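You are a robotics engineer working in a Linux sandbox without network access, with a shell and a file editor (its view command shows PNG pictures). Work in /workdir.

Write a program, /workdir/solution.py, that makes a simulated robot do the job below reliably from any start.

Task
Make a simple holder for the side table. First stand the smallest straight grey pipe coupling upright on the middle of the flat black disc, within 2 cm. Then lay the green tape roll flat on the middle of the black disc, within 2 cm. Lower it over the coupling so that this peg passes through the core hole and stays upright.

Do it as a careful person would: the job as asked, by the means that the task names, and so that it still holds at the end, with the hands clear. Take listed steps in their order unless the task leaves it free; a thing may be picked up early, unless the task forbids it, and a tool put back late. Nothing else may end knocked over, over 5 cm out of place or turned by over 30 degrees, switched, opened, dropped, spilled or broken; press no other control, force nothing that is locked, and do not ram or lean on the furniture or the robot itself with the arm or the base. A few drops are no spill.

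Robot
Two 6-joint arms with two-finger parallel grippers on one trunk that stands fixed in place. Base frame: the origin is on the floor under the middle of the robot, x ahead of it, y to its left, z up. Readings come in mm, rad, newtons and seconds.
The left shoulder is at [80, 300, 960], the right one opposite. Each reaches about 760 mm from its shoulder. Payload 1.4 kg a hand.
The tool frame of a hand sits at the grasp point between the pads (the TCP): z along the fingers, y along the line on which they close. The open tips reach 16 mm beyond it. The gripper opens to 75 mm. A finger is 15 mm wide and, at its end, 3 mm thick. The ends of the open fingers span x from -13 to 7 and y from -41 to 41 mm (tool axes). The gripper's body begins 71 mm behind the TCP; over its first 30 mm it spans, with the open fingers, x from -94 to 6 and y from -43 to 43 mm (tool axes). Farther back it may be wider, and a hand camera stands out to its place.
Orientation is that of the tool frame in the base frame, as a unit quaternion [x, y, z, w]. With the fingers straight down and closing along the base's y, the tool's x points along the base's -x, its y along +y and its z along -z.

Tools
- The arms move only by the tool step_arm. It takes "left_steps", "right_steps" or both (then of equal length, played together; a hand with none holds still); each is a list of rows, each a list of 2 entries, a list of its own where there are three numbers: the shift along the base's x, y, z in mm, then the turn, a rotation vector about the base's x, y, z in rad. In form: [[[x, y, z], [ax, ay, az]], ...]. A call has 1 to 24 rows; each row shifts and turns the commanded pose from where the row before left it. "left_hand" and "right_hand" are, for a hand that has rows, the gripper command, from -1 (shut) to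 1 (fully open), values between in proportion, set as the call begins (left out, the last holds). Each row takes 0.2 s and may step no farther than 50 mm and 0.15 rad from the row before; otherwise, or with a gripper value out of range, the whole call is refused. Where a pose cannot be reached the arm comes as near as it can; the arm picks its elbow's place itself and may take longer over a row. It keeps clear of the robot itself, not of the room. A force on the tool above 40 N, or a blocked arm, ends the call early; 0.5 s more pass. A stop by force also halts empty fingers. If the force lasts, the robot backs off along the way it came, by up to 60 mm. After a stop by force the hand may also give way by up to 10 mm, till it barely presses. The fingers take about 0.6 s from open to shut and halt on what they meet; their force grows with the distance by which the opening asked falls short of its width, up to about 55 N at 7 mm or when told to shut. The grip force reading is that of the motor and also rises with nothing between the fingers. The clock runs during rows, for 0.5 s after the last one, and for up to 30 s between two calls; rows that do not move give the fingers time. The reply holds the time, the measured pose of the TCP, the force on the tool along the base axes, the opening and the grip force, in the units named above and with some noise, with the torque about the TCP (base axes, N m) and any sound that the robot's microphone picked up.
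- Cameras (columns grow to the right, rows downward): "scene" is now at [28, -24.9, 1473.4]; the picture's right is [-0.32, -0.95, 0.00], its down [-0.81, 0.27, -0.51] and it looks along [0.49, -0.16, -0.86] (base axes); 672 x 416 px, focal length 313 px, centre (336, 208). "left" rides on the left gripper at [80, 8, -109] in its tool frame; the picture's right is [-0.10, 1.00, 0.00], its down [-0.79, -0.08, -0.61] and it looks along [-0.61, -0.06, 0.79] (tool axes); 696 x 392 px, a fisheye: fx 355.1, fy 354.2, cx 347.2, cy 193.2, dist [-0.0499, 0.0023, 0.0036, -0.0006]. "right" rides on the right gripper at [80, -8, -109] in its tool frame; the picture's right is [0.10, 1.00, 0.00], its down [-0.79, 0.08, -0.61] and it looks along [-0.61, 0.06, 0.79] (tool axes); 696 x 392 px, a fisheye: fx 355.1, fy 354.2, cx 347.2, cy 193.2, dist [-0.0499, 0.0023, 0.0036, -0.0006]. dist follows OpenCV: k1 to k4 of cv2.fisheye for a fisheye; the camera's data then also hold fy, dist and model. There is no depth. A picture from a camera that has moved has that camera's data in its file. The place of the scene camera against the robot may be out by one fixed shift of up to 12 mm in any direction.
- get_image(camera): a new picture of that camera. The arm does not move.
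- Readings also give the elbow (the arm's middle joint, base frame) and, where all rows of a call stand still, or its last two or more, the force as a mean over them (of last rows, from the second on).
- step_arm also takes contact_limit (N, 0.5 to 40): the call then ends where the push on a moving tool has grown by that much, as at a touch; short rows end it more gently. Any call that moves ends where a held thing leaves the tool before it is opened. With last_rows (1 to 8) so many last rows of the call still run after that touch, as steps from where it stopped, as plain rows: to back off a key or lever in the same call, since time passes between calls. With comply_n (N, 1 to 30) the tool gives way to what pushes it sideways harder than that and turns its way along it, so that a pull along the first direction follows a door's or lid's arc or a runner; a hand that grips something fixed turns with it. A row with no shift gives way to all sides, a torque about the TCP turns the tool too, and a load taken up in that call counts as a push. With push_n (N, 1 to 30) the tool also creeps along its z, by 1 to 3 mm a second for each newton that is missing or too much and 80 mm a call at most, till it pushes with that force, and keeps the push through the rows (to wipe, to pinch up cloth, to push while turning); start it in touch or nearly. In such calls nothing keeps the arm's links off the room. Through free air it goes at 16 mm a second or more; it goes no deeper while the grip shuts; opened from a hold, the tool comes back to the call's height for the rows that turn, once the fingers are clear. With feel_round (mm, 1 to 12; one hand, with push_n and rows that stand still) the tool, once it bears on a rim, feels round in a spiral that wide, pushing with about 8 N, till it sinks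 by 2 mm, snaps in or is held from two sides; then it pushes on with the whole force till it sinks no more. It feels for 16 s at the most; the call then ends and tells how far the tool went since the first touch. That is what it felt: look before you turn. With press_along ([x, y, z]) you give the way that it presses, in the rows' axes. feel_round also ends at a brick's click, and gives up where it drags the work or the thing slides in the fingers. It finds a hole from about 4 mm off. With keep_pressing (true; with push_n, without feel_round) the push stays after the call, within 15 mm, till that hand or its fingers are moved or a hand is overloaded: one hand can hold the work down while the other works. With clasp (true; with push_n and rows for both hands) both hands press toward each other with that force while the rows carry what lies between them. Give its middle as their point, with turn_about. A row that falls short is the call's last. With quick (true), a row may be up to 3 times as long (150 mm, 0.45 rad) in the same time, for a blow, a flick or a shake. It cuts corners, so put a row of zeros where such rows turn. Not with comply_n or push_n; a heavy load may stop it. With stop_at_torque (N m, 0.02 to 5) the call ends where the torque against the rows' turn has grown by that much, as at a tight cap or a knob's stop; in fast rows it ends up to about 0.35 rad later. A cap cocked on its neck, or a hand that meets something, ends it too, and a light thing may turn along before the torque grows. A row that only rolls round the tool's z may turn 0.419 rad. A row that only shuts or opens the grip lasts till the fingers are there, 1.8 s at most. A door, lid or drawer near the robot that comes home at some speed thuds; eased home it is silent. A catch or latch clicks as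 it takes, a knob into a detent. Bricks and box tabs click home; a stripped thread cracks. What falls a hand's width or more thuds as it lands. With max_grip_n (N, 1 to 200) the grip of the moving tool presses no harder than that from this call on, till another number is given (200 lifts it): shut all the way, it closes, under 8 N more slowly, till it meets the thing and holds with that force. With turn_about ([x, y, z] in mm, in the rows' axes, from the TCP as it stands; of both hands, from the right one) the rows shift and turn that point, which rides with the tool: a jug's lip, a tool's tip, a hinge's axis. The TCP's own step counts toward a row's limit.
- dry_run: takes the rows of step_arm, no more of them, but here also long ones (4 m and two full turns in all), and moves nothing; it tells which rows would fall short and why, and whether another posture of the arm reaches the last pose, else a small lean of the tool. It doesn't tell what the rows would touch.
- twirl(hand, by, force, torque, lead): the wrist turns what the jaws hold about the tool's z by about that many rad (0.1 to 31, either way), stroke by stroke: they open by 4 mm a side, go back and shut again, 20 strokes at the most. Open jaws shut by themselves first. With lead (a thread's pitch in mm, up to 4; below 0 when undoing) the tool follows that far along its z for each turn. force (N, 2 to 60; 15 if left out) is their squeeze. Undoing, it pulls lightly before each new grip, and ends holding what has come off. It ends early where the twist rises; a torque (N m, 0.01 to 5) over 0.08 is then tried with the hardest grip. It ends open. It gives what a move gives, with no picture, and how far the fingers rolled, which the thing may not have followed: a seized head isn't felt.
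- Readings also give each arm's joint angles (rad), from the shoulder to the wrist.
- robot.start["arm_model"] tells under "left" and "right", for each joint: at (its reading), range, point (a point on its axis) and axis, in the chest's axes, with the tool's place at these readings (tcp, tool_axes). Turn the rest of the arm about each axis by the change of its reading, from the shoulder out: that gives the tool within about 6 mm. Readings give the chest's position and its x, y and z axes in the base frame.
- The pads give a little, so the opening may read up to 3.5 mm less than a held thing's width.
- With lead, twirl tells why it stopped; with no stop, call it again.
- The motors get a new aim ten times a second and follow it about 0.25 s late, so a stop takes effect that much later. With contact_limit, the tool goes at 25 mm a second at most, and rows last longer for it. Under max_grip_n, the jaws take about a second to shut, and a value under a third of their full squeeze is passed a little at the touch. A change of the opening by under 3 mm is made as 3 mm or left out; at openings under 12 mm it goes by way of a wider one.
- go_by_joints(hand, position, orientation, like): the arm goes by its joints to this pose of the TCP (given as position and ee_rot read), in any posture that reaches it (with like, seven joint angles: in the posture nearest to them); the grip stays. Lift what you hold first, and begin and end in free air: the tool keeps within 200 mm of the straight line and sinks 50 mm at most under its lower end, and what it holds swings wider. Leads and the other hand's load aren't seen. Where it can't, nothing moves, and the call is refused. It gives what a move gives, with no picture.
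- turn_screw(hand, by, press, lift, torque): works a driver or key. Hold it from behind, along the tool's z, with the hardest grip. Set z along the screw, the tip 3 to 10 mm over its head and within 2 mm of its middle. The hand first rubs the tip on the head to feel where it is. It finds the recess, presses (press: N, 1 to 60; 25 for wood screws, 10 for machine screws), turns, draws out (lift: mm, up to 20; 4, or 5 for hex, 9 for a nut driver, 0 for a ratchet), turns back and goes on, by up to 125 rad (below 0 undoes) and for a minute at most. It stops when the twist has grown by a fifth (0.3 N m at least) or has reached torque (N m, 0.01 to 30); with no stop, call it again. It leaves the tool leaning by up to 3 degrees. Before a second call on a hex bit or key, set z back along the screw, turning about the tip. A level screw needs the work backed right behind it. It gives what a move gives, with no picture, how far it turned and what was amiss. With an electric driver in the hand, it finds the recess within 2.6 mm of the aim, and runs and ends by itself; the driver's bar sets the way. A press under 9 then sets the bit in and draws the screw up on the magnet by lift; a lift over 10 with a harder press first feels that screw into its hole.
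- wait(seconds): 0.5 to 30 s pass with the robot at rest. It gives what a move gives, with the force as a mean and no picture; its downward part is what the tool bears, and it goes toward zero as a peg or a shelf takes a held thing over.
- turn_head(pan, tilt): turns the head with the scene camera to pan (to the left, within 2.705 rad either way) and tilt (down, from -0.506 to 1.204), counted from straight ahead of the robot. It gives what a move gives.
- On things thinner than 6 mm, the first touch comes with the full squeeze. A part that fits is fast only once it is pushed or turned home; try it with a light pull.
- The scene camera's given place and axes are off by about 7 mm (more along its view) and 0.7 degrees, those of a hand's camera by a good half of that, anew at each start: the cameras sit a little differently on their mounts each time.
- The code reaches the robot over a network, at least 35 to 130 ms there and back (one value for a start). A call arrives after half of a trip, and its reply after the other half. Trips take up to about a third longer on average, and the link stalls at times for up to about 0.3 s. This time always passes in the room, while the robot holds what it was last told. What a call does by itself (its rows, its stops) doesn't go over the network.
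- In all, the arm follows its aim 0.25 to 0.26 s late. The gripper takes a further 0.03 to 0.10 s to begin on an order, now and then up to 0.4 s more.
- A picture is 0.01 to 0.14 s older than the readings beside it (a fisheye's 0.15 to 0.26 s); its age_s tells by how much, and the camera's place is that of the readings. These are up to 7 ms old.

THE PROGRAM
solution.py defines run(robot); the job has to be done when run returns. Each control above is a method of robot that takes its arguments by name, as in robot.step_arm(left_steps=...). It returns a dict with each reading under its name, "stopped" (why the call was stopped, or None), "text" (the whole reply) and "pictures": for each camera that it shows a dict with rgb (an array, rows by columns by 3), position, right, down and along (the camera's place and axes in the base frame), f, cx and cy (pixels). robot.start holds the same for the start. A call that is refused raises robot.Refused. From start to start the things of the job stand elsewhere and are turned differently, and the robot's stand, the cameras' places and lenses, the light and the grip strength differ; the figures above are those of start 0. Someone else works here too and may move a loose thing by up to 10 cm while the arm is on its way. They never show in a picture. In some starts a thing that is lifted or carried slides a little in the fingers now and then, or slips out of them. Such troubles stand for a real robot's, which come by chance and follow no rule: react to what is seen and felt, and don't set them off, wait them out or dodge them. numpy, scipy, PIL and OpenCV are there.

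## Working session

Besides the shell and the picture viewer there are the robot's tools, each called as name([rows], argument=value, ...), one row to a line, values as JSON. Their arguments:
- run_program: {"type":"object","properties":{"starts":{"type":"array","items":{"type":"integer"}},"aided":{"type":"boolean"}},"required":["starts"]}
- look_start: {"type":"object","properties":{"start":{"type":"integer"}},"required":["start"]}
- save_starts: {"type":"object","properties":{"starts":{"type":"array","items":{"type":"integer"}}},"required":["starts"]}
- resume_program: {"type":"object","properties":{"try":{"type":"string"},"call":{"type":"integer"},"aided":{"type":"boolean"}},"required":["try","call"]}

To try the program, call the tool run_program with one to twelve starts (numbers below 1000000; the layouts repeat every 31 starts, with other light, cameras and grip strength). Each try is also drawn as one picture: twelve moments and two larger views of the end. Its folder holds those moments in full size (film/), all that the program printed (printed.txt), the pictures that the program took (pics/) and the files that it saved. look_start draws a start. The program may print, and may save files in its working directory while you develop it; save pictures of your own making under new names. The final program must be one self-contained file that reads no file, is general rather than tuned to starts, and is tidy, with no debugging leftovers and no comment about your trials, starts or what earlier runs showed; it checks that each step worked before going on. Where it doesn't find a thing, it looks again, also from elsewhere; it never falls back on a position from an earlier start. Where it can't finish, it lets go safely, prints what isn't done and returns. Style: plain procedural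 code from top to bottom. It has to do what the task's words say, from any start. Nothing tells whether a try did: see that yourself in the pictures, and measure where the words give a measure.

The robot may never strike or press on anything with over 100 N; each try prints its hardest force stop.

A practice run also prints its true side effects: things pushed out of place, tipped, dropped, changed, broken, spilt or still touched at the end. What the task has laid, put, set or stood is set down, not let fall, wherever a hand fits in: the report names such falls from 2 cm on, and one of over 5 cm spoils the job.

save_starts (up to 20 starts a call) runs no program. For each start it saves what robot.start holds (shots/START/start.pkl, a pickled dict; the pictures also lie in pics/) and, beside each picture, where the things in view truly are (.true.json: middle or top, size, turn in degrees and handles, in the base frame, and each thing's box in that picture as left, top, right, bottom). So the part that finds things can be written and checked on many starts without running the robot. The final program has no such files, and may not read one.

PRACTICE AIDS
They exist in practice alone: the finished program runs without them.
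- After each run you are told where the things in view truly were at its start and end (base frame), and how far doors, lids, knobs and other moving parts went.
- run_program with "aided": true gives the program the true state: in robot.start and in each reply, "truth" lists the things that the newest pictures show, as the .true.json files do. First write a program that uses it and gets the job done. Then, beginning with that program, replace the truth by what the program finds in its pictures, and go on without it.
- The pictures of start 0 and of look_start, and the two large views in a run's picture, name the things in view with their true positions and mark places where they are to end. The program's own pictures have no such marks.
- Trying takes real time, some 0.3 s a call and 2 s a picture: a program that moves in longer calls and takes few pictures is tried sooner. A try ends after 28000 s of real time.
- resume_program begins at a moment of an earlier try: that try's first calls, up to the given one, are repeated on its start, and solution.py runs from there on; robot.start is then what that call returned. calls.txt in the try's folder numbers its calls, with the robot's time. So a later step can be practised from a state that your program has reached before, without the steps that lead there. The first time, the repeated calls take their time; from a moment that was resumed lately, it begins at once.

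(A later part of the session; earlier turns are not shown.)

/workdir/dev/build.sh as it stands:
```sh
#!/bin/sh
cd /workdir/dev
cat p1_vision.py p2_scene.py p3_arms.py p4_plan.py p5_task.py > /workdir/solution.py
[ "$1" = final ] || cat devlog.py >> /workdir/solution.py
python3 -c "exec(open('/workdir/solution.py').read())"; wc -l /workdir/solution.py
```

```bash
cd /workdir/dev; ./build.sh; for r in 019_start21 019_start22; do awk '/INJECT/{c=1} c' ../runs/$r/dev.txt | grep "scene\|pic\|inspected" | head -8 | cut -c1-200; done; awk '/fallen peg cost 14.9/{c=1} c' ../runs/019_start25/dev.txt | head -8 | cut -c1-200; cat raw.py
```

```text
1338 /workdir/solution.py
scene {'disc': array([612.9, 223.1, 878.7]), 'edge': 470.0, 'roll': array([617.7, 209.5, 878.7]), 'peg': array([692.9, 687.7, 878.7]), 'clutter': 134}
  pic 25 disc foot [620.  208.  867.3] moved [  7.1 -15.2  -5.5] lean [-0.   0.1] share 0.83 105 err [ 0.  -6.   8.4] tilt 0
  pic 25 roll foot [611.  178.  873.6] moved [ -9.2 -30.    0.1] lean [-0. -0.] share 0.32 27 err [ 16.  -12.  -12.9] tilt 47
  pic 25 peg foot [623.1 206.2 873.4] moved [ 2.9 -1.8 -0. ] lean [0. 0.] share 0.36 32 err [ 0.1 -5.8  7. ] tilt 0
inspected left lean [-1.   3.6  0.1] top 867.4 mount [  75.6    6.  -108.5] 75.0
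  pic 26 peg foot [670.3 654.5 887.9] moved [-29.9 -18.1  20.5] lean [1.4 1.7] share 0.03 3 err [ 47.9 442.   21.5] tilt 0
  pic 26 peg foot [678.7 658.9 884. ] moved [-21.5 -13.7  16.6] lean [1.3 1.6] share 0.03 3 err [ 56.3 446.5  17.6] tilt 0
  pic 27 peg foot [712.9 676.5 869.7] moved [12.7  3.9  2.3] lean [-0.3  0.2] share 0.14 8 err [ 89.9 464.6   3.3] tilt 0
scene {'disc': array([607.3, -76.5, 859.6]), 'edge': 490.0, 'roll': array([ 620.7, -105.6,  859.6]), 'peg': array([605.3, -69.7, 859.6]), 'clutter': 179}
  pic 31 disc foot [597.5 -72.7 862.7] moved [-9.9  3.8 -2. ] lean [-0.3  0. ] share 0.86 108 err [0.5 0.3 3.8] tilt 0
  pic 31 roll foot [600.2 -95.2 869.1] moved [  2.7 -23.2   0.2] lean [-0.1  0. ] share 0.29 24 err [ 17.2   6.8 -18.4] tilt 53
  pic 31 peg foot [601.2 -69.1 868.9] moved [ 3.7  2.9 -0.1] lean [0.1 0.1] share 0.22 19 err [5.2 4.9 2.5] tilt 0
inspected right lean [ 1.4  1.6 -0.7] top 863.0 mount [  81.   -10.3 -107. ] 79.0
  pic 32 peg foot [598.9 -70.2 870.1] moved [ 3.4 -4.9  7.1] lean [ 2.  -0.8] share 0.25 22 err [2.6 3.2 3.7] tilt 0
  pic 32 peg foot [599.8 -69.6 869.5] moved [ 4.4 -4.4  6.5] lean [ 2.1 -1. ] share 0.25 22 err [3.5 3.7 3. ] tilt 0
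  pic 33 peg foot [638.4 -51.6 825.5] moved [ 42.9  13.6 -37.4] lean [0.8 2.3] share 0.19 17 err [ 43.2  22.1 -40.9] tilt 0
PLAN left right fallen peg cost 14.9 tilt 54 [587. 183.] -> [550. 150.]
pick_up call 66
    67 t122 l cmd [12.2  1.5 -1.8] [ 18.6 -22.8  45.6] at [475.0, 141.9, 988.5] F [ 0.  1. -0.] g 74.8 
    68 t124 l cmd [0. 0. 0.]  at [474.2, 142.4, 988.7] F [-4.  4. -2.] g 61.9 
Setback: the left hand can't reach far enough.
    69 t128 l cmd [-214.2  257.6    1. ] [-30.6  31.5 -33.9] at [260.6, 397.7, 986.4] F [-2. -2. -2.] g 61.9 
scene {'disc': array([659.4, -60.2, 850.1]), 'edge': 474.0, 'roll': array([ 586.6, -253.7,  850.1]), 'peg': array([580.8, 164.9, 850.1]), 'clutter': 131}
    72 t134 r cmd [239.  276.1   3.3] [ -1.  -15.7  47.5] at [499.1, -124.5, 996.6] F [-10.  -4.  -4.] g 75.0 
# raw.py run:n ... -> /tmp/r.png whole pictures, upright, hidden part darkened
import sys
exec(open('/workdir/dev/replay.py').read().split("if __name__")[0])
ims=[]
for a in sys.argv[1:]:
    run,n=a.split(':');run=glob.glob('/workdir/runs/'+run)[0]
    for m,ss in pickle.load(open(run+'/log.pkl','rb'))['seeks']:
        if m==int(n):
            v=ss[-1]['view'];im=np.clip((v['lens']['rgb'][...,::-1]/255.)**.7*255,0,255).astype(np.uint8)
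            c,_=cv2.findContours(v['hidden'],cv2.RETR_LIST,cv2.CHAIN_APPROX_NONE);cv2.drawContours(im,c,-1,(255,0,0),1)
            if ss[0]['truth']:
                q=project(v,np.array(ss[0]['truth']['centre'],float));cv2.circle(im,tuple(q.round().astype(int).tolist()),3,(0,0,255),-1)
            im=im[::-1,::-1].copy();cv2.putText(im,a,(5,20),0,.55,(255,255,0),1);ims.append(im)
while len(ims)%2: ims.append(ims[0]*0)
cv2.imwrite('/tmp/r.png',np.vstack([np.hstack(ims[i:i+2]) for i in range(0,len(ims),2)]))
```

```bash
cd /workdir/dev; ls; cat build.sh; wc -l p*.py; cat p5_task.py
```

```text
D.npy
V.npy
base.py
build.sh
bundle.py
crop.py
devlog.py
fb.py
fing.py
inject.py
kin.py
mont.py
old1
old2
old3
old4
p1_vision.py
p2_scene.py
p3_arms.py
p4_plan.py
p5_task.py
raw.py
replay.py
show.py
t_col.py
t_d19.py
t_edges.py
t_far.py
t_fz.py
t_hold.py
t_lie.py
t_loose.py
t_orth.py
t_peg.py
t_rel.py
t_scene.py
t_slide.py
t_sunk.py
t_sunk2.py
t_wide.py
t_wide2.py
vis.py
#!/bin/sh
cd /workdir/dev
cat p1_vision.py p2_scene.py p3_arms.py p4_plan.py p5_task.py > /workdir/solution.py
[ "$1" = final ] || cat devlog.py >> /workdir/solution.py
python3 -c "exec(open('/workdir/solution.py').read())"; wc -l /workdir/solution.py
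  342 p1_vision.py
   94 p2_scene.py
  198 p3_arms.py
  203 p4_plan.py
  441 p5_task.py
 1278 total
# ---------------------------------------------------------------- looking around

CRUISE_HEIGHT = 135.0
PARK = np.array([260.0, 400.0, 990.0])
VIEW_SWINGS = np.array([0, 30, -30]) * DEG
SEARCH_PLACES = [np.array([x, y, 0.0]) for y in (90, -90, 270, -270) for x in (590, 720)]


def within_reach(hand, position, axes):
    """The position, drawn back toward the shoulder until the arm reaches it with ease."""
    back = -10 * flat(bearing(hand, position))
    while slack(hand, position, axes) < 30 and apart(position, hand["shoulder"]) > 200:
        position = position + back
    return position


def travel(hand, position, axes):
    """Goes up and over everything to above a position, or as near as the hand reaches with ease."""
    height = hand["top"] + CRUISE_HEIGHT
    if hand["at"][2] < height - 25:
        move_to(hand, TCP, within_reach(hand, np.array([*hand["at"][:2], height]), hand["axes"]), hand["axes"], near=15)
    move_to(hand, TCP, within_reach(hand, np.array([*position[:2], height]), axes), axes, near=15)


def park(hands, but=None):
    """Takes the hands out of the head camera's view and out of each other's way."""
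    for hand in hands:
        position = PARK * [1, np.sign(hand["shoulder"][1]), 1]
        if hand is not but and apart(hand["at"], position) > 40:
            travel(hand, position, tool_axes(bearing(hand, position), 10 * DEG))


def look_at(hands, hand, point, swing):
    """Goes to where the hand's camera looks down on a point of the table, and gives that view."""
    park(hands, but=hand)
    heading = bearing(hand, point) + swing
    travel(hand, point - 120 * flat(heading), tool_axes(heading, 25 * DEG))
    set_opening(hand, FULL_OPENING)
    picture = take_picture(hand)
    measure_mount(hand, picture)
    return look(hand, picture)


def seek_loose(view, name, foot, spread, rise, tilt):
    """Finds the roll or the peg, which may be standing or fallen."""
    found = [seek(view, new_thing(name, foot), spread, rise, tilt)]
    if name == "peg" and not (found[0] and found[0]["share"] > 0.8):
        found += [seek(view, new_thing("fallen peg", foot, heading), spread, rise, tilt, 20 * DEG, least=0.62)
                  for heading in np.arange(0, 180, 20) * DEG]
    return max(filter(None, found), key=lambda thing: thing["share"], default=None)


def inspect_disc(hands, hand, table):
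    """Looks closely at the disc and at what is on it, and corrects the map."""
    table["disc"] = new_thing("disc", foot_for(hand, table, table["disc"]))
    for swing in VIEW_SWINGS:
        view = look_at(hands, hand, table["disc"]["foot"], swing)
        disc = find_disc(hand, view, table["disc"], 80, 65, 5 * DEG, least=0.6)
        if disc:
            break
    else:
        raise Setback(f"the {hand['side']} camera doesn't show the disc")
    shift = (disc["foot"] - table["disc"]["foot"]) * [1, 1, 0]
    hand["top"], hand["levelled"], table["disc"] = disc["foot"][2], True, disc
    table["clutter"][:, :2] += shift[:2]
    table["edge"] += shift[0]
    for name in table.keys() & {"roll", "peg"}:
        table[name] = new_thing(name, table[name]["foot"] + shift)

    face = disc["foot"] + DISC_FACE * UP
    roll, peg = seek(view, new_thing("roll", face), 30, 0, tilt=0.3 * DEG), None
    if roll:
        table["roll"] = dict(roll, seen=True)
        peg = seek(view, dict(new_thing("peg", roll["foot"]), sunk=True), 4, 0, tilt=0.3 * DEG)
    if peg is None and seek(view, new_thing("peg", face), 25, 0, tilt=0.3 * DEG, least=0.45):
        peg = seek_loose(view, "peg", face, 25, 0, 1 * DEG)
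    if peg:
        table["peg"] = {"kind": peg["kind"], "foot": peg["foot"], "axes": peg["axes"], "seen": True}


def inspect_thing(hands, table, name):
    """Looks closely at the peg or the roll. If it isn't where the map has it, the table is searched."""
    if table.get(name, {}).get("seen"):
        return
    looks = [(table[name]["foot"], swing) for swing in VIEW_SWINGS if name in table]
    for place, swing in looks + [(place, 0) for place in SEARCH_PLACES]:
        hand = nearest_hand(hands, place)
        view = look_at(hands, hand, place, swing)
        for spread, rise, least in ((50, 35, 0.55), (130, 15, 0.7)):
            found = seek_loose(view, name, np.array([*place[:2], hand["top"]]), spread, rise, 3 * DEG)
            if found and found["share"] > least:
                table[name] = dict(found, seen=True)
                return
    raise Setback(f"the {name} isn't found")


# ---------------------------------------------------------------- picking and placing

def find_again(hand, thing, spread, rise):
    found = seek(look(hand), thing, spread, rise)
    if found is None:
        hand["blind"].append((thing["foot"], hand["axes"]))
        raise Setback(f"the {thing['kind']} isn't seen where it was")
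    return found


def check_grip(hand):
    kind = hand["load"]["kind"]
    widths = {"peg": [28], "fallen peg": [28, 38.5], "roll": [60.5]}[kind]
    if min(abs(hand["opening"] - width) for width in widths) > 3.5:
        raise Setback(f"the {kind} isn't in the fingers")


def hold_depth(load):
    """How far up between the fingers a load reaches."""
    return HEIGHT[load["kind"]] - ((FINGERTIP - load["foot"])[::2] / load["axes"][::2, 2]).max()


def check_hold(hand):
    """Looks at the load; one that has slid down to the fingertips has to be gripped anew."""
    view = look(hand)
    if hold_depth(hand["load"]) < min(hand["first_hold"] - 5, 3):
        raise Setback(f"the {hand['load']['kind']} has slid down to the fingertips")
    return view


def pick_up(plan, table, thing):
    """Closes in on the thing, looking again at each stage, and grips it."""
    hand, kind, axes = plan["hand"], thing["kind"], plan["pick_axes"]
    back, height = backward(axes), grip_height(kind, plan["tilt"])
    thing = dict(thing, foot=foot_for(hand, table, thing))
    travel(hand, thing["foot"] + 80 * back, axes)
    set_opening(hand, OPEN_FOR[kind])
    for behind, above, near, spread, rise in ((80, 50, 10, 45, 25), (25, 28, 5, 20, 10), (0, 12, 3, 10, 6)):
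        move_to(hand, GRIP_POINT, thing["foot"] + behind * back + (height + above) * UP, axes, near)
        thing = find_again(hand, thing, spread, rise)
        if slack(hand, thing["foot"] + height * UP - axes @ GRIP_POINT, axes) < -5:
            raise Setback(f"the {kind} now lies too far off for this grip")
    for _ in range(4):
        move_to(hand, GRIP_POINT, thing["foot"] + height * UP, axes, near=2)
        thing = find_again(hand, thing, 8, 5)
        if (abs(thing["foot"] + height * UP - place_of(hand, GRIP_POINT)) < 3).all():
            break
    set_opening(hand, 0, max_grip_n=40)
    load = to_tool(hand, thing)
    hand["load"], hand["rest"] = moved(load, shift=-middle(load) * [0, 1, 0]), (thing["foot"], axes)
    hand["first_hold"] = hold_depth(load)
    check_grip(hand)


def load_foot(hand):
    return place_of(hand, hand["load"]["foot"])


def camera_dip(hand, axes):
    """How far the camera would reach below the table's top with the load standing on the disc."""
    return CAMERA_BALL[3] + 1 - DISC_FACE - (axes @ (CAMERA_BALL[:3] - hand["load"]["foot"]))[2]


def move_load(hand, foot, axes, near=5.0):
    """Moves the load's foot to a place, with tool axes near the given ones that hold it upright.

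    A load that has turned in the fingers is left leaning a little rather than have the camera hang low.
    """
    axes = rotation(turn_onto(axes @ hand["load"]["axes"][:, 2], UP)) @ axes
    axes = rotation(np.clip(camera_dip(hand, axes) / 2.3, 0, 8) * DEG * unit(np.cross(UP, axes[:, 2]))) @ axes
    move_to(hand, hand["load"]["foot"], foot, axes, near)
    check_grip(hand)


def lower_load(hand, foot):
    """Lowers the load over the disc, stopping before the camera would touch the table."""
    lowest = hand["top"] + DISC_FACE + camera_dip(hand, hand["axes"]) - 1
    lower(hand, hand["load"]["foot"], np.array([*foot[:2], max(foot[2], lowest)]))
    check_grip(hand)


def carry(hand, table, foot, axes):
    """Carries the load until it is over foot, no higher than what lies on the way calls for."""
    load, start, start_axes = hand["load"], load_foot(hand), hand["axes"]
    shares = np.linspace(0, 1, 12)[:, None]
    way_axes = rotation(shares * turn_between(start_axes, axes)) @ start_axes
    way = (start + shares * (foot - start)) * [1, 1, 0] - way_axes @ load["foot"]
    radius = RADIUS[load["kind"]]
    balls = np.vstack([hand_balls(hand["opening"]), [*load["foot"] + radius * load["axes"][:, 2], radius]])
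    for height in np.maximum(hand["top"] + np.array([32, 45, 60, 80, 110, 150]), start[2]):
        gaps = room(hand, obstacles(table, [load["kind"].split()[-1]]), way + height * UP, way_axes, balls)
        if gaps.min() > np.clip(gaps[0] - 1, 3, 12):
            break
    lacking = max(0, 30 + 0.5 * (height - start[2]) - slack(hand, hand["at"], start_axes))
    move_load(hand, np.array([*start[:2], height]) - 0.7 * lacking * flat(bearing(hand, start)), start_axes, near=8)
    check_hold(hand)
    start = load_foot(hand)
    legs = int(apart(start, foot) // 110 + 1)
    for share in np.arange(1, legs + 1) / legs:
        point, turn = start + share * (foot - start), share * turn_between(start_axes, axes)
        move_load(hand, np.array([*point[:2], height]), rotation(turn) @ start_axes, near=10)


def let_go(hand):
    """Opens the fingers and draws them up and back from the thing."""
    set_opening(hand, OPEN_FOR[hand["load"]["kind"]])
    hand["load"], back = None, backward(hand["axes"])
    step(hand, 12 * UP + (4 * back if slack(hand, hand["at"], hand["axes"]) < 20 else 0))
    step(hand, 40 * UP + 35 * back)


def set_on_table(hand, foot):
    """Lowers the load until the table bears it, and lets go."""
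    look(hand)
    lower(hand, hand["load"]["foot"], foot - 25 * UP)
    if load_foot(hand)[2] > foot[2] + 20:
        raise Setback(f"the {hand['load']['kind']} doesn't come down on the table")
    let_go(hand)


def shift_thing(plan, table):
    carry(plan["hand"], table, plan["goal"], plan["place_axes"])
    set_on_table(plan["hand"], plan["goal"])


def right_peg(plan, table):
    hand, foot, axes = plan["hand"], plan["goal"], plan["place_axes"]
    carry(hand, table, foot, tool_axes(bearing(hand, foot), RIGHTING_TILT))
    travel(hand, foot, axes)
    hand["load"], hand["rest"] = as_peg(hand["load"], np.array(CAMERA_BALL[:3])), (foot, axes)
    look(hand)
    move_load(hand, foot + 28 * UP, axes)
    set_on_table(hand, foot)


def drag_roll(plan, table):
    """Draws the roll nearer, with the shut fingertips pressed on its near wall."""
    hand, axes, back = plan["hand"], plan["pick_axes"], backward(plan["pick_axes"])
    roll = dict(table["roll"], foot=foot_for(hand, table, table["roll"]))
    wall = (ROLL_CORE + RADIUS["roll"]) / 2 * back + HEIGHT["roll"] * UP
    travel(hand, roll["foot"] + 100 * back, axes)
    set_opening(hand, FULL_OPENING)
    for behind, above, spread, rise in ((70, 55, 45, 25), (15, 45, 20, 10)):
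        move_to(hand, FINGERTIP, roll["foot"] + wall + behind * back + above * UP, axes)
        roll = find_again(hand, roll, spread, rise)
    set_opening(hand, 0)
    move_to(hand, FINGERTIP, roll["foot"] + wall + 18 * UP, axes)
    roll = find_again(hand, roll, 10, 6)
    line_up(hand, FINGERTIP, roll["foot"] + wall + 8 * UP)
    lower(hand, FINGERTIP, roll["foot"] + wall - 12 * UP)
    step(hand, apart(roll["foot"], plan["goal"]) * back)
    step(hand, 45 * UP)
    if apart(find_again(hand, roll, 130, 15)["foot"], roll["foot"]) < 10:
        raise Setback("the roll doesn't follow the fingertips")


# ---------------------------------------------------------------- the two steps of the job

NEAR_MIDDLE, LIMIT = 16.0, 19.0


def follow_disc(hand, table, view):
    """Finds the disc again from a hand that is on its way to it, also if it has been moved."""
    for spread in (25, 130):
        disc = find_disc(hand, view, table["disc"], spread, 25, 0.7 * DEG)
        if disc:
            table["disc"], hand["top"] = disc, disc["foot"][2]
            return disc["foot"]
    raise Setback("the disc isn't where it was")


def carry_to_disc(plan, table):
    """Carries the load to beside the disc and finds that again. Gives the goal, counted from the disc's foot."""
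    hand, axes = plan["hand"], plan["place_axes"]
    table["disc"] = new_thing("disc", foot_for(hand, table, table["disc"]))
    aim = plan["goal"] - table["disc"]["foot"]
    spot = spot_beside_disc(table, hand["load"]["kind"], load_foot(hand), axes)
    carry(hand, table, spot, axes)
    hand["rest"] = spot, axes
    follow_disc(hand, table, check_hold(hand))
    return aim


def stand_peg(plan, table):
    hand, axes = plan["hand"], plan["place_axes"]
    aim = carry_to_disc(plan, table)
    goal = table["disc"]["foot"] + aim
    for _ in range(4):
        move_load(hand, goal + 22 * UP + 4 * backward(axes), axes)
        before, goal = goal, follow_disc(hand, table, look(hand)) + aim
        if apart(before, goal) > 10:
            continue
        line_up(hand, hand["load"]["foot"], goal + 12 * UP)
        for _ in range(2):
            lower_load(hand, goal)
            goal = follow_disc(hand, table, look(hand)) + aim
            if load_foot(hand)[2] < goal[2] + 4:
                break
        off_middle = apart(load_foot(hand), goal - aim)
        if load_foot(hand)[2] < goal[2] + 11 and off_middle < min(apart(aim, TCP) + 5, NEAR_MIDDLE - 1):
            let_go(hand)
            return
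    raise Setback("the peg doesn't come down on the middle of the disc")


def follow_peg(hand, table):
    """Measures where the peg stands, in the same picture that shows how the roll is held."""
    view, offset = look(hand), table["peg"]["foot"] - table["disc"]["foot"]
    centre = follow_disc(hand, table, view)
    table["peg"] = new_thing("peg", centre + offset)
    if load_foot(hand)[2] < centre[2] + DISC_FACE + HEIGHT["peg"] - 4:
        return table["peg"]["foot"]
    peg = seek(view, table["peg"], 8, 0, tilt=0.3 * DEG, least=0.4)
    if peg is None or apart(peg["foot"], centre) > LIMIT:
        hand["blind"].append((table["peg"]["foot"], hand["axes"]))
        raise Setback("the peg isn't seen standing on the middle of the disc")
    table["peg"] = new_thing("peg", [*peg["foot"][:2], centre[2] + DISC_FACE])
    return table["peg"]["foot"]


def centre_over_peg(hand, table):
    """Works the roll down to just over the peg, until a picture shows the two in line."""
    for attempt in range(7):
        top = follow_peg(hand, table) + HEIGHT["peg"] * UP
        miss, gap = apart(load_foot(hand), top), load_foot(hand)[2] - top[2]
        if gap < -4 or (miss < 2.5 + attempt / 4 and gap < 12 + attempt):
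            return True
        if gap < 1:
            break
        if miss > 1.5:
            line_up(hand, hand["load"]["foot"], top + np.clip(gap, 4, 15) * UP)
        if miss < 5 and gap >= 12:
            lower_load(hand, top + 6 * UP)
    return miss < 4.5


def thread_roll(plan, table):
    hand, axes, tall = plan["hand"], plan["place_axes"], HEIGHT["peg"]
    aim = carry_to_disc(plan, table)
    foot = table["disc"]["foot"] + aim
    move_load(hand, foot + 65 * unit((load_foot(hand) - foot) * [1, 1, 0]) + (tall + 22) * UP, axes)
    table["peg"] = new_thing("peg", follow_disc(hand, table, look(hand)) + aim)
    for _ in range(4):
        move_load(hand, table["peg"]["foot"] + (tall + 22) * UP, axes)
        lower_load(hand, table["peg"]["foot"] + (tall + 17) * UP)
        if not centre_over_peg(hand, table):
            continue
        foot = table["peg"]["foot"]
        for _ in range(2):
            lower_load(hand, foot)
            if load_foot(hand)[2] > foot[2] + tall - 5:
                break
            look(hand)
            if load_foot(hand)[2] < foot[2] + 5:
                break
        if load_foot(hand)[2] < foot[2] + 17:
            let_go(hand)
            return
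    raise Setback("the roll doesn't go over the peg")


# ---------------------------------------------------------------- the whole job

JOBS = {"stand": stand_peg, "thread": thread_roll, "shift": shift_thing, "right": right_peg, "drag": drag_roll}
ROUNDS, MOST_SETBACKS = 25, 12


def put_back(hand, table):
    """Takes the load, clear of the peg if that is near, back to over its last place of rest."""
    foot, axes = hand["rest"]
    start = load_foot(hand)
    if apart(start, foot) > 15:
        height = max(start[2], hand["top"] + 32)
        if hand["load"]["kind"] == "roll" and apart(start, table["disc"]["foot"]) < 70:
            height = max(height, hand["top"] + DISC_FACE + HEIGHT["peg"] + 25)
        move_load(hand, np.array([*start[:2], height]), hand["axes"], near=8)
        move_load(hand, np.array([*foot[:2], height]), axes, near=8)
        move_load(hand, foot + 25 * UP, axes)


def recover(hand, table):
    """After a setback: sets down what the hand still holds, if it can where it was, and lets go."""
    for stage in ("taking it back", "setting it down", "letting go"):
        try:
            take_readings(hand, hand["robot"].wait(seconds=1.5))
            holding = hand["opening"] > 15
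            if stage == "taking it back" and holding:
                put_back(hand, table)
            elif stage == "setting it down" and holding:
                lower(hand, hand["load"]["foot"], np.array([*load_foot(hand)[:2], hand["top"] - 25]))
            elif stage == "letting go":
                let_go(hand)
        except Setback as trouble:
            print(f"While {stage}: {trouble}.")


def next_move(hands, table):
    """Which thing to move next and whether it only has to go aside; None once the holder is finished."""
    inspect_thing(hands, table, "peg")
    peg, roll, centre = table["peg"], table.get("roll"), table["disc"]["foot"]
    if peg["kind"] == "peg":
        if roll and roll.get("seen") and apart(roll["foot"], peg["foot"]) < 6:
            return None if max(apart(peg["foot"], centre), apart(roll["foot"], centre)) < LIMIT else ("roll", True)
        if apart(peg["foot"], centre) < NEAR_MIDDLE:
            return "roll", False
    return ("roll", True) if roll and apart(roll["foot"], centre) < 70 else ("peg", False)


def run(robot):
    hands = [new_hand(robot, side) for side in ("left", "right")]
    table, setbacks, peg_stands = None, 0, False
    for _ in range(ROUNDS):
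        try:
            park(hands)
            table = survey(robot, setbacks)
            near = nearest_hand(hands, table["disc"]["foot"])
            for hand in [other for other in hands if other is not near and not other["levelled"]] + [near]:
                inspect_disc(hands, hand, table)
            move = next_move(hands, table)
            if move is None:
                park(hands)
                print("Done: the coupling stands on the middle of the disc, with the roll around it.")
                return
            name, aside = move
            peg_stands = name == "roll" and not aside
            inspect_thing(hands, table, name)
            plan = choose_plan(hands, table, name, aside)
            park(hands, but=plan["hand"])
            if plan["job"] != "drag":
                pick_up(plan, table, table[name])
            JOBS[plan["job"]](plan, table)
        except Setback as trouble:
            print(f"Setback: {trouble}.")
            setbacks += 1
            for hand in hands:
                if hand["load"]:
                    recover(hand, table)
            if setbacks == MOST_SETBACKS:
                break
    try:
        park(hands)
    except Setback as trouble:
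        print(f"While drawing back: {trouble}.")
    print("Not done: " + ("" if peg_stands else "the coupling doesn't stand on the middle of the disc, and ")
          + "the roll doesn't lie around the coupling.")
```

```bash
cd /workdir/dev; cat p1_vision.py p2_scene.py
```

```text
"""Stand the small pipe coupling (the peg) on the black disc, then lower the green roll over it.

The head camera gives a rough map of the table. All close work goes by the hand cameras: the
known outlines of the things are fitted to the pictures, which also tells how the hand really
leans and how a thing sits in the fingers. Lengths are in mm, angles in rad.
"""
import cv2
import numpy as np
from scipy.ndimage import gaussian_filter1d, map_coordinates
from scipy.spatial.transform import Rotation

UP = np.array([0.0, 0.0, 1.0])
DEG = np.pi / 180

# The things.
RADIUS = {"peg": 13.6, "fallen peg": 24.0, "roll": 30.8, "disc": 78.8}
HEIGHT = {"peg": 39.2, "fallen peg": 28.0, "roll": 19.0, "disc": 8.2}
PEG_BORE, ROLL_CORE = 9.5, 20.4
DISC_BLACK, DISC_FACE = 74.6, 6.0
TABLE_GUESS = 860.0
TABLE_TINT = np.array([1.07, 1.0, 0.915])

# The hands, in the tool frame. A finger's corners count y from its inner face outward.
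FINGER = np.array([[-48.5, 2.3, -31.0], [-18.4, 0.2, 1.2], [-5.3, 0.2, 16.2], [4.8, 0.3, 16.6],
                   [6.2, 2.5, 15.8], [6.2, 7.3, -11.8], [5.9, 24.2, -51.4], [6.0, 24.8, -62.0]])

# Picture layers: each is high on the thing whose outline is sought in it.
LIGHT, DARK, GREEN, NOT_GREEN, BLUE = range(5)
LEAST_EDGE = np.array([3.5, 3.5, 1.5, 1.5, 1.3])
PEG_LIGHT, ROLL_LIGHT = 1.6, 3.0

# How many pixels from an outline its edges are sought, pass by pass.
LONG_REACH, SHORT_REACH = (8, 6, 4, 3, 2, 2), (3, 3, 3, 2, 2, 2)


class Setback(Exception):
    """A step did not work out, so the table has to be looked over afresh."""


# ---------------------------------------------------------------- geometry

def unit(vector):
    return vector / (np.linalg.norm(vector, axis=-1, keepdims=True) + 1e-12)


def rotation(vector):
    return Rotation.from_rotvec(vector).as_matrix()


def turn_onto(a, b):
    """The shortest rotation vector that takes direction a to direction b."""
    return unit(np.cross(a, b)) * np.arctan2(np.linalg.norm(np.cross(a, b)), a @ b)


def flat(heading):
    return np.array([np.cos(heading), np.sin(heading), 0.0])


def apart(a, b):
    """Horizontal distance."""
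    return np.hypot(a[0] - b[0], a[1] - b[1])


def grid(*spans):
    """All points of a grid given as (from, to, step) for each axis."""
    ticks = [np.arange(low, high + 1e-6, step) for low, high, step in spans]
    return np.stack(np.meshgrid(*ticks, indexing="ij"), -1).reshape(-1, len(spans))


def new_thing(kind, foot, heading=0.0):
    """A thing is placed by the middle of its underside and its axes. A fallen peg lies along its x."""
    return {"kind": kind, "foot": np.array(foot, float), "axes": rotation(heading * UP)}


def middle(thing):
    return thing["foot"] + thing["axes"][:, 2] * HEIGHT[thing["kind"]] / 2


def moved(thing, turn=np.eye(3), pivot=np.zeros(3), shift=np.zeros(3)):
    return dict(thing, foot=pivot + turn @ (thing["foot"] - pivot) + shift, axes=turn @ thing["axes"])


def as_peg(fallen, eye):
    """A fallen peg described as a peg, with the end that is nearer to the eye as its top."""
    way = np.sign((eye - fallen["foot"]) @ fallen["axes"][:, 0]) or 1
    axes = fallen["axes"] @ rotation([0, way * 90 * DEG, 0])
    return {"kind": "peg", "foot": middle(fallen) - axes[:, 2] * HEIGHT["peg"] / 2, "axes": axes}


# ---------------------------------------------------------------- cameras

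def camera_axes(picture):
    axes = np.array([picture["right"], picture["down"], picture["along"]], float).T
    return Rotation.from_matrix(axes).as_matrix()


def project(view, points):
    """Pixels at which points appear."""
    lens = view["lens"]
    x, y, z = np.moveaxis((points - view["place"]) @ view["axes"], -1, 0)
    if "dist" in lens:
        off = np.hypot(x, y) + 1e-9
        angle = np.arctan2(off, z)
        scale = angle * np.polyval([*lens["dist"][::-1], 1], np.minimum(angle, 1.5) ** 2) / off
    else:
        scale = 1 / np.maximum(z, 1e-3)
    return np.stack([lens["f"] * scale * x + lens["cx"],
                     lens.get("fy", lens["f"]) * scale * y + lens["cy"]], -1)


def new_view(picture, place, axes):
    hidden = np.ones(picture["rgb"].shape[:2], np.uint8)
    hidden[4:-4, 4:-4] = 0
    return {"lens": picture, "place": np.array(place, float), "axes": axes, "hidden": hidden}


def colours_at(view, points):
    pixels = project(view, points)
    return np.stack([map_coordinates(plane, [pixels[..., 1], pixels[..., 0]], np.float32, order=1)
                     for plane in np.moveaxis(view["lens"]["rgb"], -1, 0)], -1)


def add_layers(view, cast):
    """Takes the colour cast out of the picture and splits it into the layers."""
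    red, green, blue = np.moveaxis(view["lens"]["rgb"] * np.float32(cast.mean() / cast), -1, 0)
    light, greenness = (red + green + blue) / 3, green - (red + blue) / 2
    view["layers"], view["slopes"] = np.stack([light, -light, greenness, -greenness, blue - red]), {}
    view["blueness"] = cv2.GaussianBlur(blue - red, (0, 0), 1.5) / cv2.GaussianBlur(light + 4, (0, 0), 1.5)


def hide(view, points):
    """Marks what lies behind a convex body as out of sight."""
    hull = cv2.convexHull(np.clip(project(view, points), -3000, 3000).astype(np.int32))
    cv2.fillConvexPoly(view["hidden"], hull, 1)
    cv2.polylines(view["hidden"], [hull], True, 1, 5)


def pixel_index(view, pixels):
    rows, columns = view["hidden"].shape
    return (np.clip(pixels[..., 1] + 0.5, 0, rows - 1).astype(int),
            np.clip(pixels[..., 0] + 0.5, 0, columns - 1).astype(int))


# ---------------------------------------------------------------- outlines

def arc(radius, height, angles, layer):
    """Points of a circle with their tangents, outward directions and layer."""
    out = np.stack([np.cos(angles), np.sin(angles), 0 * angles], 1)
    return radius * out + height * UP, np.cross(UP, out), out, np.full(len(angles), layer)


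def line(start, end, count, out, layer):
    points = start + np.outer((np.arange(count) + 0.5) / count * 0.86 + 0.07, end - start)
    return points, np.tile(unit(end - start), (count, 1)), np.tile(out, (count, 1)), np.full(count, layer)


def hull(thing):
    circle = arc(RADIUS[thing["kind"]], 0, np.arange(24) * 15 * DEG, 0)[0]
    return thing["foot"] + np.vstack([circle, circle + HEIGHT[thing["kind"]] * UP]) @ thing["axes"].T


def finger_corners(side, opening):
    return (FINGER + [0, opening / 2, 0]) * [1, side, 1]


def finger_outline(opening):
    parts = []
    for side in (1, -1):
        corners = finger_corners(side, opening)
        outs = [[0, -side, 0]] * 3 + [[1, 0, 1]] + [[0, side, 0]] * 3
        parts += [line(a, b, count, out, DARK)
                  for a, b, count, out in zip(corners, corners[1:], (8, 8, 4, 2, 10, 10, 3), outs)]
    return parts


def round_outline(kind, eye, sunk):
    """The edges of the disc, peg or roll that show from the eye, in the thing's own frame.

    Of a peg that is sunk in the roll, only the top shows, against the roll.
    """
    radius, height = RADIUS[kind], HEIGHT[kind]
    facing = np.arctan2(eye[1], eye[0])
    half = np.arccos(min(0.99, radius / (np.hypot(eye[0], eye[1]) + 1e-9)))
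    spread = np.linspace(-0.9, 0.9, {"peg": 16, "roll": 24, "disc": 36}[kind])
    near, far = facing + half * spread, facing + np.pi + (np.pi - half) * spread
    if kind == "disc":
        return [arc(radius, height, far, LIGHT), arc(radius, 0, near[::2], LIGHT),
                arc(DISC_BLACK, height, near, DARK), arc(DISC_BLACK, DISC_FACE, far, DARK)]
    circle, sides = np.arange(48) * 7.5 * DEG, (flat(facing - half), flat(facing + half))
    if sunk:
        return [arc(PEG_BORE, height, circle[::2], DARK)] + [
            line(radius * out + (HEIGHT["roll"] + 5) * UP, radius * out + height * UP, 8, out, BLUE) for out in sides]
    if kind == "peg" and np.hypot(eye[0], eye[1]) < 1.5 * radius:
        return [arc(radius, height, circle, BLUE), arc(PEG_BORE, height, circle[::3], DARK)]
    layer = BLUE if kind == "peg" else GREEN
    parts = []
    for level, out in ((0, -UP), (height, UP)):
        steep = (eye - level * UP) @ out > (0.1 * np.linalg.norm(eye) if kind == "roll" else 0)
        points, tangents, outs, layers = arc(radius, level, far if steep else near, layer)
        parts.append((points, tangents, outs + out, layers))
    for out in sides:
        for low, high in ((0, 0.42), (0.58, 1)) if kind == "peg" else ((0, 1),):
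            parts.append(line(radius * out + low * height * UP, radius * out + high * height * UP, 10, out, layer))
    if eye[2] - height > 0.2 * np.linalg.norm(eye):
        hole, layer = (PEG_BORE, DARK) if kind == "peg" else (ROLL_CORE, NOT_GREEN)
        parts.append(arc(hole, height, circle[::3], layer))
    return parts


def outline(view, thing):
    """A thing's outline: points, their outward normals in the picture, and layers."""
    if thing["kind"] == "fallen peg":
        thing = as_peg(thing, view["place"])
    foot, axes = thing["foot"], thing["axes"]
    if thing["kind"] == "fingers":
        parts = finger_outline(thing["opening"])
    else:
        parts = round_outline(thing["kind"], (view["place"] - foot) @ axes, thing.get("sunk"))
    points, tangents, outs, layers = (np.concatenate(column) for column in zip(*parts))
    points = foot + points @ axes.T
    pixels = project(view, points)
    normals = unit(project(view, points + 0.01 * tangents @ axes.T) - pixels)[:, ::-1] * [1, -1]
    outward = project(view, points + 0.01 * outs @ axes.T) - pixels
    return points, normals * np.sign((normals * outward).sum(1, keepdims=True)), layers


def edge_strength(layers, fall, light_fall):
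    """Edges in units of the least that counts. Peg and roll may be lighter or darker than what is behind."""
    strength = fall / LEAST_EDGE[layers]
    light = np.where(layers == BLUE, 1 / PEG_LIGHT, ((layers == GREEN) & (strength > 0.5)) / ROLL_LIGHT)
    return np.where(light > 0, np.hypot(np.maximum(strength, 0), light * light_fall), strength)


def blue_share(view, thing):
    """How much of what shows of a peg is bluish, and bluer than what is around it."""
    if "peg" not in thing["kind"] or "sunk" in thing:
        return 1.0
    points, _, layers = outline(view, thing)
    spokes = points[layers == BLUE] - middle(thing)
    inside, around = (pixel_index(view, project(view, middle(thing) + scale * spokes)) for scale in (0.75, 1.4))
    bluish = view["blueness"][inside] > max(np.median(view["blueness"][around]), 0) + 0.02
    in_sight = view["hidden"][inside] == 0
    return (bluish & in_sight).sum() / max(in_sight.sum(), 1)


def ranked(view, thing, shifts, blur):
    """The given shifts of a thing, first those at which its outline lies best on edges."""
    points, normals, layers = (column[::2] for column in outline(view, thing))
    if blur not in view["slopes"]:
        smooth = np.stack([cv2.GaussianBlur(layer, (0, 0), blur) for layer in view["layers"]])
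        view["slopes"][blur] = np.gradient(smooth * blur, axis=(1, 2))
    down, across = view["slopes"][blur]
    scores = []
    for some in np.array_split(shifts, len(shifts) // 3000 + 1):
        rows, columns = pixel_index(view, project(view, points + some[:, None]))
        falls = [-across[layer, rows, columns] * normals[:, 0] - down[layer, rows, columns] * normals[:, 1]
                 for layer in (layers, LIGHT)]
        scores.append((np.tanh(edge_strength(layers, *falls) / 4) * (1 - view["hidden"][rows, columns])).mean(1))
    return shifts[np.argsort(-np.concatenate(scores))]


def find_edges(view, thing, reach):
    """Looks for edges within reach of the outline.

    Gives the points where one was found, how their pixels go along the normal as they move,
    how far off the edges are, and how many points were in sight.
    """
    points, normals, layers = outline(view, thing)
    pixels = project(view, points)
    in_sight = view["hidden"][pixel_index(view, pixels)] == 0
    steps = np.arange(-reach - 3, reach + 3.01, 0.25)
    beside = normals[:, ::-1] * [1, -1]
    spots = (pixels[:, None, None] + steps[None, :, None, None] * normals[:, None, None]
             + np.array([-1, 0, 1])[None, None, :, None] * beside[:, None, None])
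    falls = []
    for layer in (layers[:, None, None], LIGHT):
        index = [np.broadcast_to(layer, spots.shape[:3]), spots[..., 1], spots[..., 0]]
        profile = map_coordinates(view["layers"], index, order=1, mode="nearest").mean(2)
        falls.append(-4 * gaussian_filter1d(profile, 3.0, axis=1, order=1)[:, 11:-11])
    fall = edge_strength(layers[:, None], *falls)
    peak = np.clip(fall.argmax(1), 1, fall.shape[1] - 2)
    before, top, after = (fall[np.arange(len(peak)), peak + k] for k in (-1, 0, 1))
    offsets = steps[11 + peak] + 0.125 * (before - after) / np.minimum(before - 2 * top + after, -1e-6)
    found = in_sight & (top > 1) & (top >= before) & (top >= after)
    slopes = np.stack([((project(view, points + 0.01 * axis) - pixels) * normals).sum(1) * 100
                       for axis in np.eye(3)], 1)
    return points[found], slopes[found], offsets[found], in_sight.sum()


def fit(view, thing, pivot, tilt, height, sideways=30.0, yaw=0.5, reaches=LONG_REACH):
    """Shifts a thing, and turns it about the pivot, until its outline lies on the picture's edges.

    tilt, height, sideways and yaw say how far off its given place may be. It comes back
    with "hits", the number of outline points that lie on an edge, and "share", their share.
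    """
    prior = 1 / np.array([tilt, tilt, yaw, sideways, sideways, height]) ** 2
    total = np.zeros(6)
    for reach in reaches:
        points, slopes, offsets, _ = find_edges(view, thing, reach)
        slopes, change = np.hstack([np.cross(points - pivot, slopes), slopes]), np.zeros(6)
        for scale in (reach, reach / 2, reach / 4, reach / 5):
            weighted = slopes.T / (1 + ((offsets - slopes @ change) / scale) ** 2)
            change = np.linalg.solve(weighted @ slopes + np.diag(prior), weighted @ offsets - prior * total)
        total += change
        thing = moved(thing, rotation(change[:3]), pivot, change[3:])
    _, _, offsets, in_sight = find_edges(view, thing, 2)
    hits = (abs(offsets) < 0.9).sum() * blue_share(view, thing)
    return dict(thing, hits=hits, share=hits / max(in_sight, 1))


def best_fit(view, thing, spread, rise, tilt, yaw):
    """Fits a thing from its given place and the likeliest others within spread (sideways) and rise.

    An outline that is free to tilt may snap to a neighbour's edge, so it is fitted with a short reach too.
    """
    sight = middle(thing) - view["place"]
    pitch, across = np.linalg.norm(sight) / 100, unit(np.cross(sight, UP))
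    frame = np.array([across, unit(np.cross(across, sight)), unit(sight)])
    upward, onward = abs(frame[1:]) @ [spread, spread, rise]
    shifts = grid((-spread, spread, pitch), (-upward, upward, pitch), (-onward, onward, 3 * pitch)) @ frame
    shifts = shifts[(np.hypot(*shifts[:, :2].T) <= spread) & (abs(shifts[:, 2]) <= rise + 1.5 * pitch)]
    shifts[:, 2] = np.clip(shifts[:, 2], -rise, rise)
    shifts, guesses = ranked(view, thing, shifts, blur=2.5), [thing]
    while len(shifts) and len(guesses) < 5:
        guesses.append(moved(thing, shift=shifts[0]))
        shifts = shifts[np.linalg.norm((shifts - shifts[0]) @ frame.T * [1, 1, 0.4], axis=1) > 2 * pitch]
    for _ in range(2):
        guesses = [fit(view, guess, middle(guess), tilt, max(rise, 0.5), yaw=yaw, reaches=reaches)
                   for guess in guesses for reaches in [LONG_REACH] + [SHORT_REACH] * (tilt > 5 * DEG)]
        for guess in guesses:
            if apart(guess["foot"], thing["foot"]) > spread + 15 or abs((guess["foot"] - thing["foot"])[2]) > rise + 8:
                guess.update(hits=0, share=0)
        guesses = sorted(guesses, key=lambda guess: -guess["hits"])[:2]
    return guesses[0]


def seek(view, thing, spread, rise, tilt=1 * DEG, yaw=1 * DEG, least=0.5):
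    """Gives the thing where the view shows it, or None."""
    thing = best_fit(view, thing, spread, rise, tilt, yaw)
    return thing if thing["share"] > least and thing["hits"] >= 16 else None


# ---------------------------------------------------------------- the head camera

MAP_X, MAP_Y, MAP_STEP = (350, 950), (-700, 700), 4.0
HEAD_POSES = ((0.0, 0.95), (0.3, 0.85), (-0.3, 0.85))


def map_points(height):
    points = grid((*MAP_X, MAP_STEP), (*MAP_Y, MAP_STEP), (height, height, 1))
    return points.reshape(-1, int((MAP_Y[1] - MAP_Y[0]) / MAP_STEP) + 1, 3)


def tint(colours):
    """Blueness and greenness, whatever the brightness."""
    red, green, blue = np.moveaxis(np.log(cv2.GaussianBlur(colours, (0, 0), 0.8) + 4), -1, 0)
    return np.stack([blue - red, green - (red + blue) / 2], -1)


def blobs(mask):
    count, labels = cv2.connectedComponents(mask.astype(np.uint8))
    return [labels == i for i in range(1, count)]


def grown(mask, distance):
    return cv2.distanceTransform((~mask).astype(np.uint8), cv2.DIST_L2, 5) * MAP_STEP <= distance


def without_specks(mask, cells):
    return cv2.morphologyEx(mask.astype(np.uint8), cv2.MORPH_OPEN, np.ones((cells, cells))) > 0


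def read_scene(picture):
    """Maps the table from a picture of the head camera; gives None if the disc isn't in it.

    The map holds the disc, the peg and roll where they were found, the table's front "edge",
    and as "clutter" the outlines of all else, in rows of x, y, radius and height.
    """
    view = new_view(picture, picture["position"], camera_axes(picture))
    wood = np.median(colours_at(view, grid((560, 800, 10), (-400, 300, 10), (TABLE_GUESS, TABLE_GUESS, 1))), 0)
    add_layers(view, wood / TABLE_TINT)
    disc = new_thing("disc", [650, 0, TABLE_GUESS])
    disc["foot"] += ranked(view, disc, grid((-200, 220, 4), (-480, 480, 4), (0, 0, 1)), blur=1.0)[0]
    disc = fit(view, disc, disc["foot"], tilt=0.1 * DEG, height=8, reaches=SHORT_REACH)
    if disc["share"] < 0.4 or disc["hits"] < 40:
        return None
    top = disc["foot"][2]
    table = {"disc": new_thing("disc", disc["foot"])}

    points = map_points(top)
    wood_tint = tint(np.float32([[wood]]))[0, 0]
    bare = without_specks((abs(tint(colours_at(view, points)) - wood_tint) < [0.09, 0.06]).all(-1), 5)
    table["edge"] = points[np.argmax(bare.mean(1) > 0.3), 0, 0] + 20
    on_table = points[..., 0] > table["edge"]
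    on_disc = np.linalg.norm(points - disc["foot"], axis=-1) < RADIUS["disc"] + 12

    # The roll is a green patch and the peg a bluish one, each with free table around it.
    for kind, level, area in (("roll", 5.0, 2700), ("peg", 16.0, 900)):
        blueness, greenness = np.moveaxis(tint(colours_at(view, map_points(top + level))) - wood_tint, -1, 0)
        mask = greenness > 0.25 if kind == "roll" else (blueness > np.where(on_disc, 0.31, 0.24)) & (greenness < 0.1)
        best = 0.3
        for blob in blobs(mask & on_table):
            size = blob.sum() * MAP_STEP ** 2 / area
            if 0.2 < size < 3:
                around = grown(blob, 36) & ~grown(blob, 16) & on_table
                score = (bare | on_disc)[around].mean() * min(size, 1 / size) ** 0.5
                if score > best:
                    best, table[kind] = score, new_thing(kind, points[blob].mean(0))

    for kind in table.keys() & RADIUS.keys():
        hide(view, hull(table[kind]))
    known = grown(view["hidden"][pixel_index(view, project(view, points))] > 0, 10)
    table["clutter"] = np.zeros((0, 4))
    for blob in blobs(without_specks(~bare & on_table & ~known, 4)):
        rim = points[blob & grown(~blob, MAP_STEP)][::3]
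        height = 120 if blob.sum() * MAP_STEP ** 2 > 100 ** 2 else 25
        table["clutter"] = np.vstack([table["clutter"], rim * [1, 1, 0] @ np.eye(3, 4) + [0, 0, 2, height]])
    return table


def survey(robot, first):
    """Maps the table, turning the head on to its other poses while something is missing."""
    best = None
    for turn in range(first, first + len(HEAD_POSES)):
        pan, tilt = HEAD_POSES[turn % len(HEAD_POSES)]
        robot.turn_head(pan=pan, tilt=tilt)
        table = read_scene(robot.get_image(camera="scene")["pictures"]["scene"])
        if table and (best is None or len(table) > len(best)):
            best = table
        if best and "roll" in best and ("peg" in best or apart(best["roll"]["foot"], best["disc"]["foot"]) < 40):
            break
    if best is None:
        raise Setback("the black disc isn't in sight")
    return best
```

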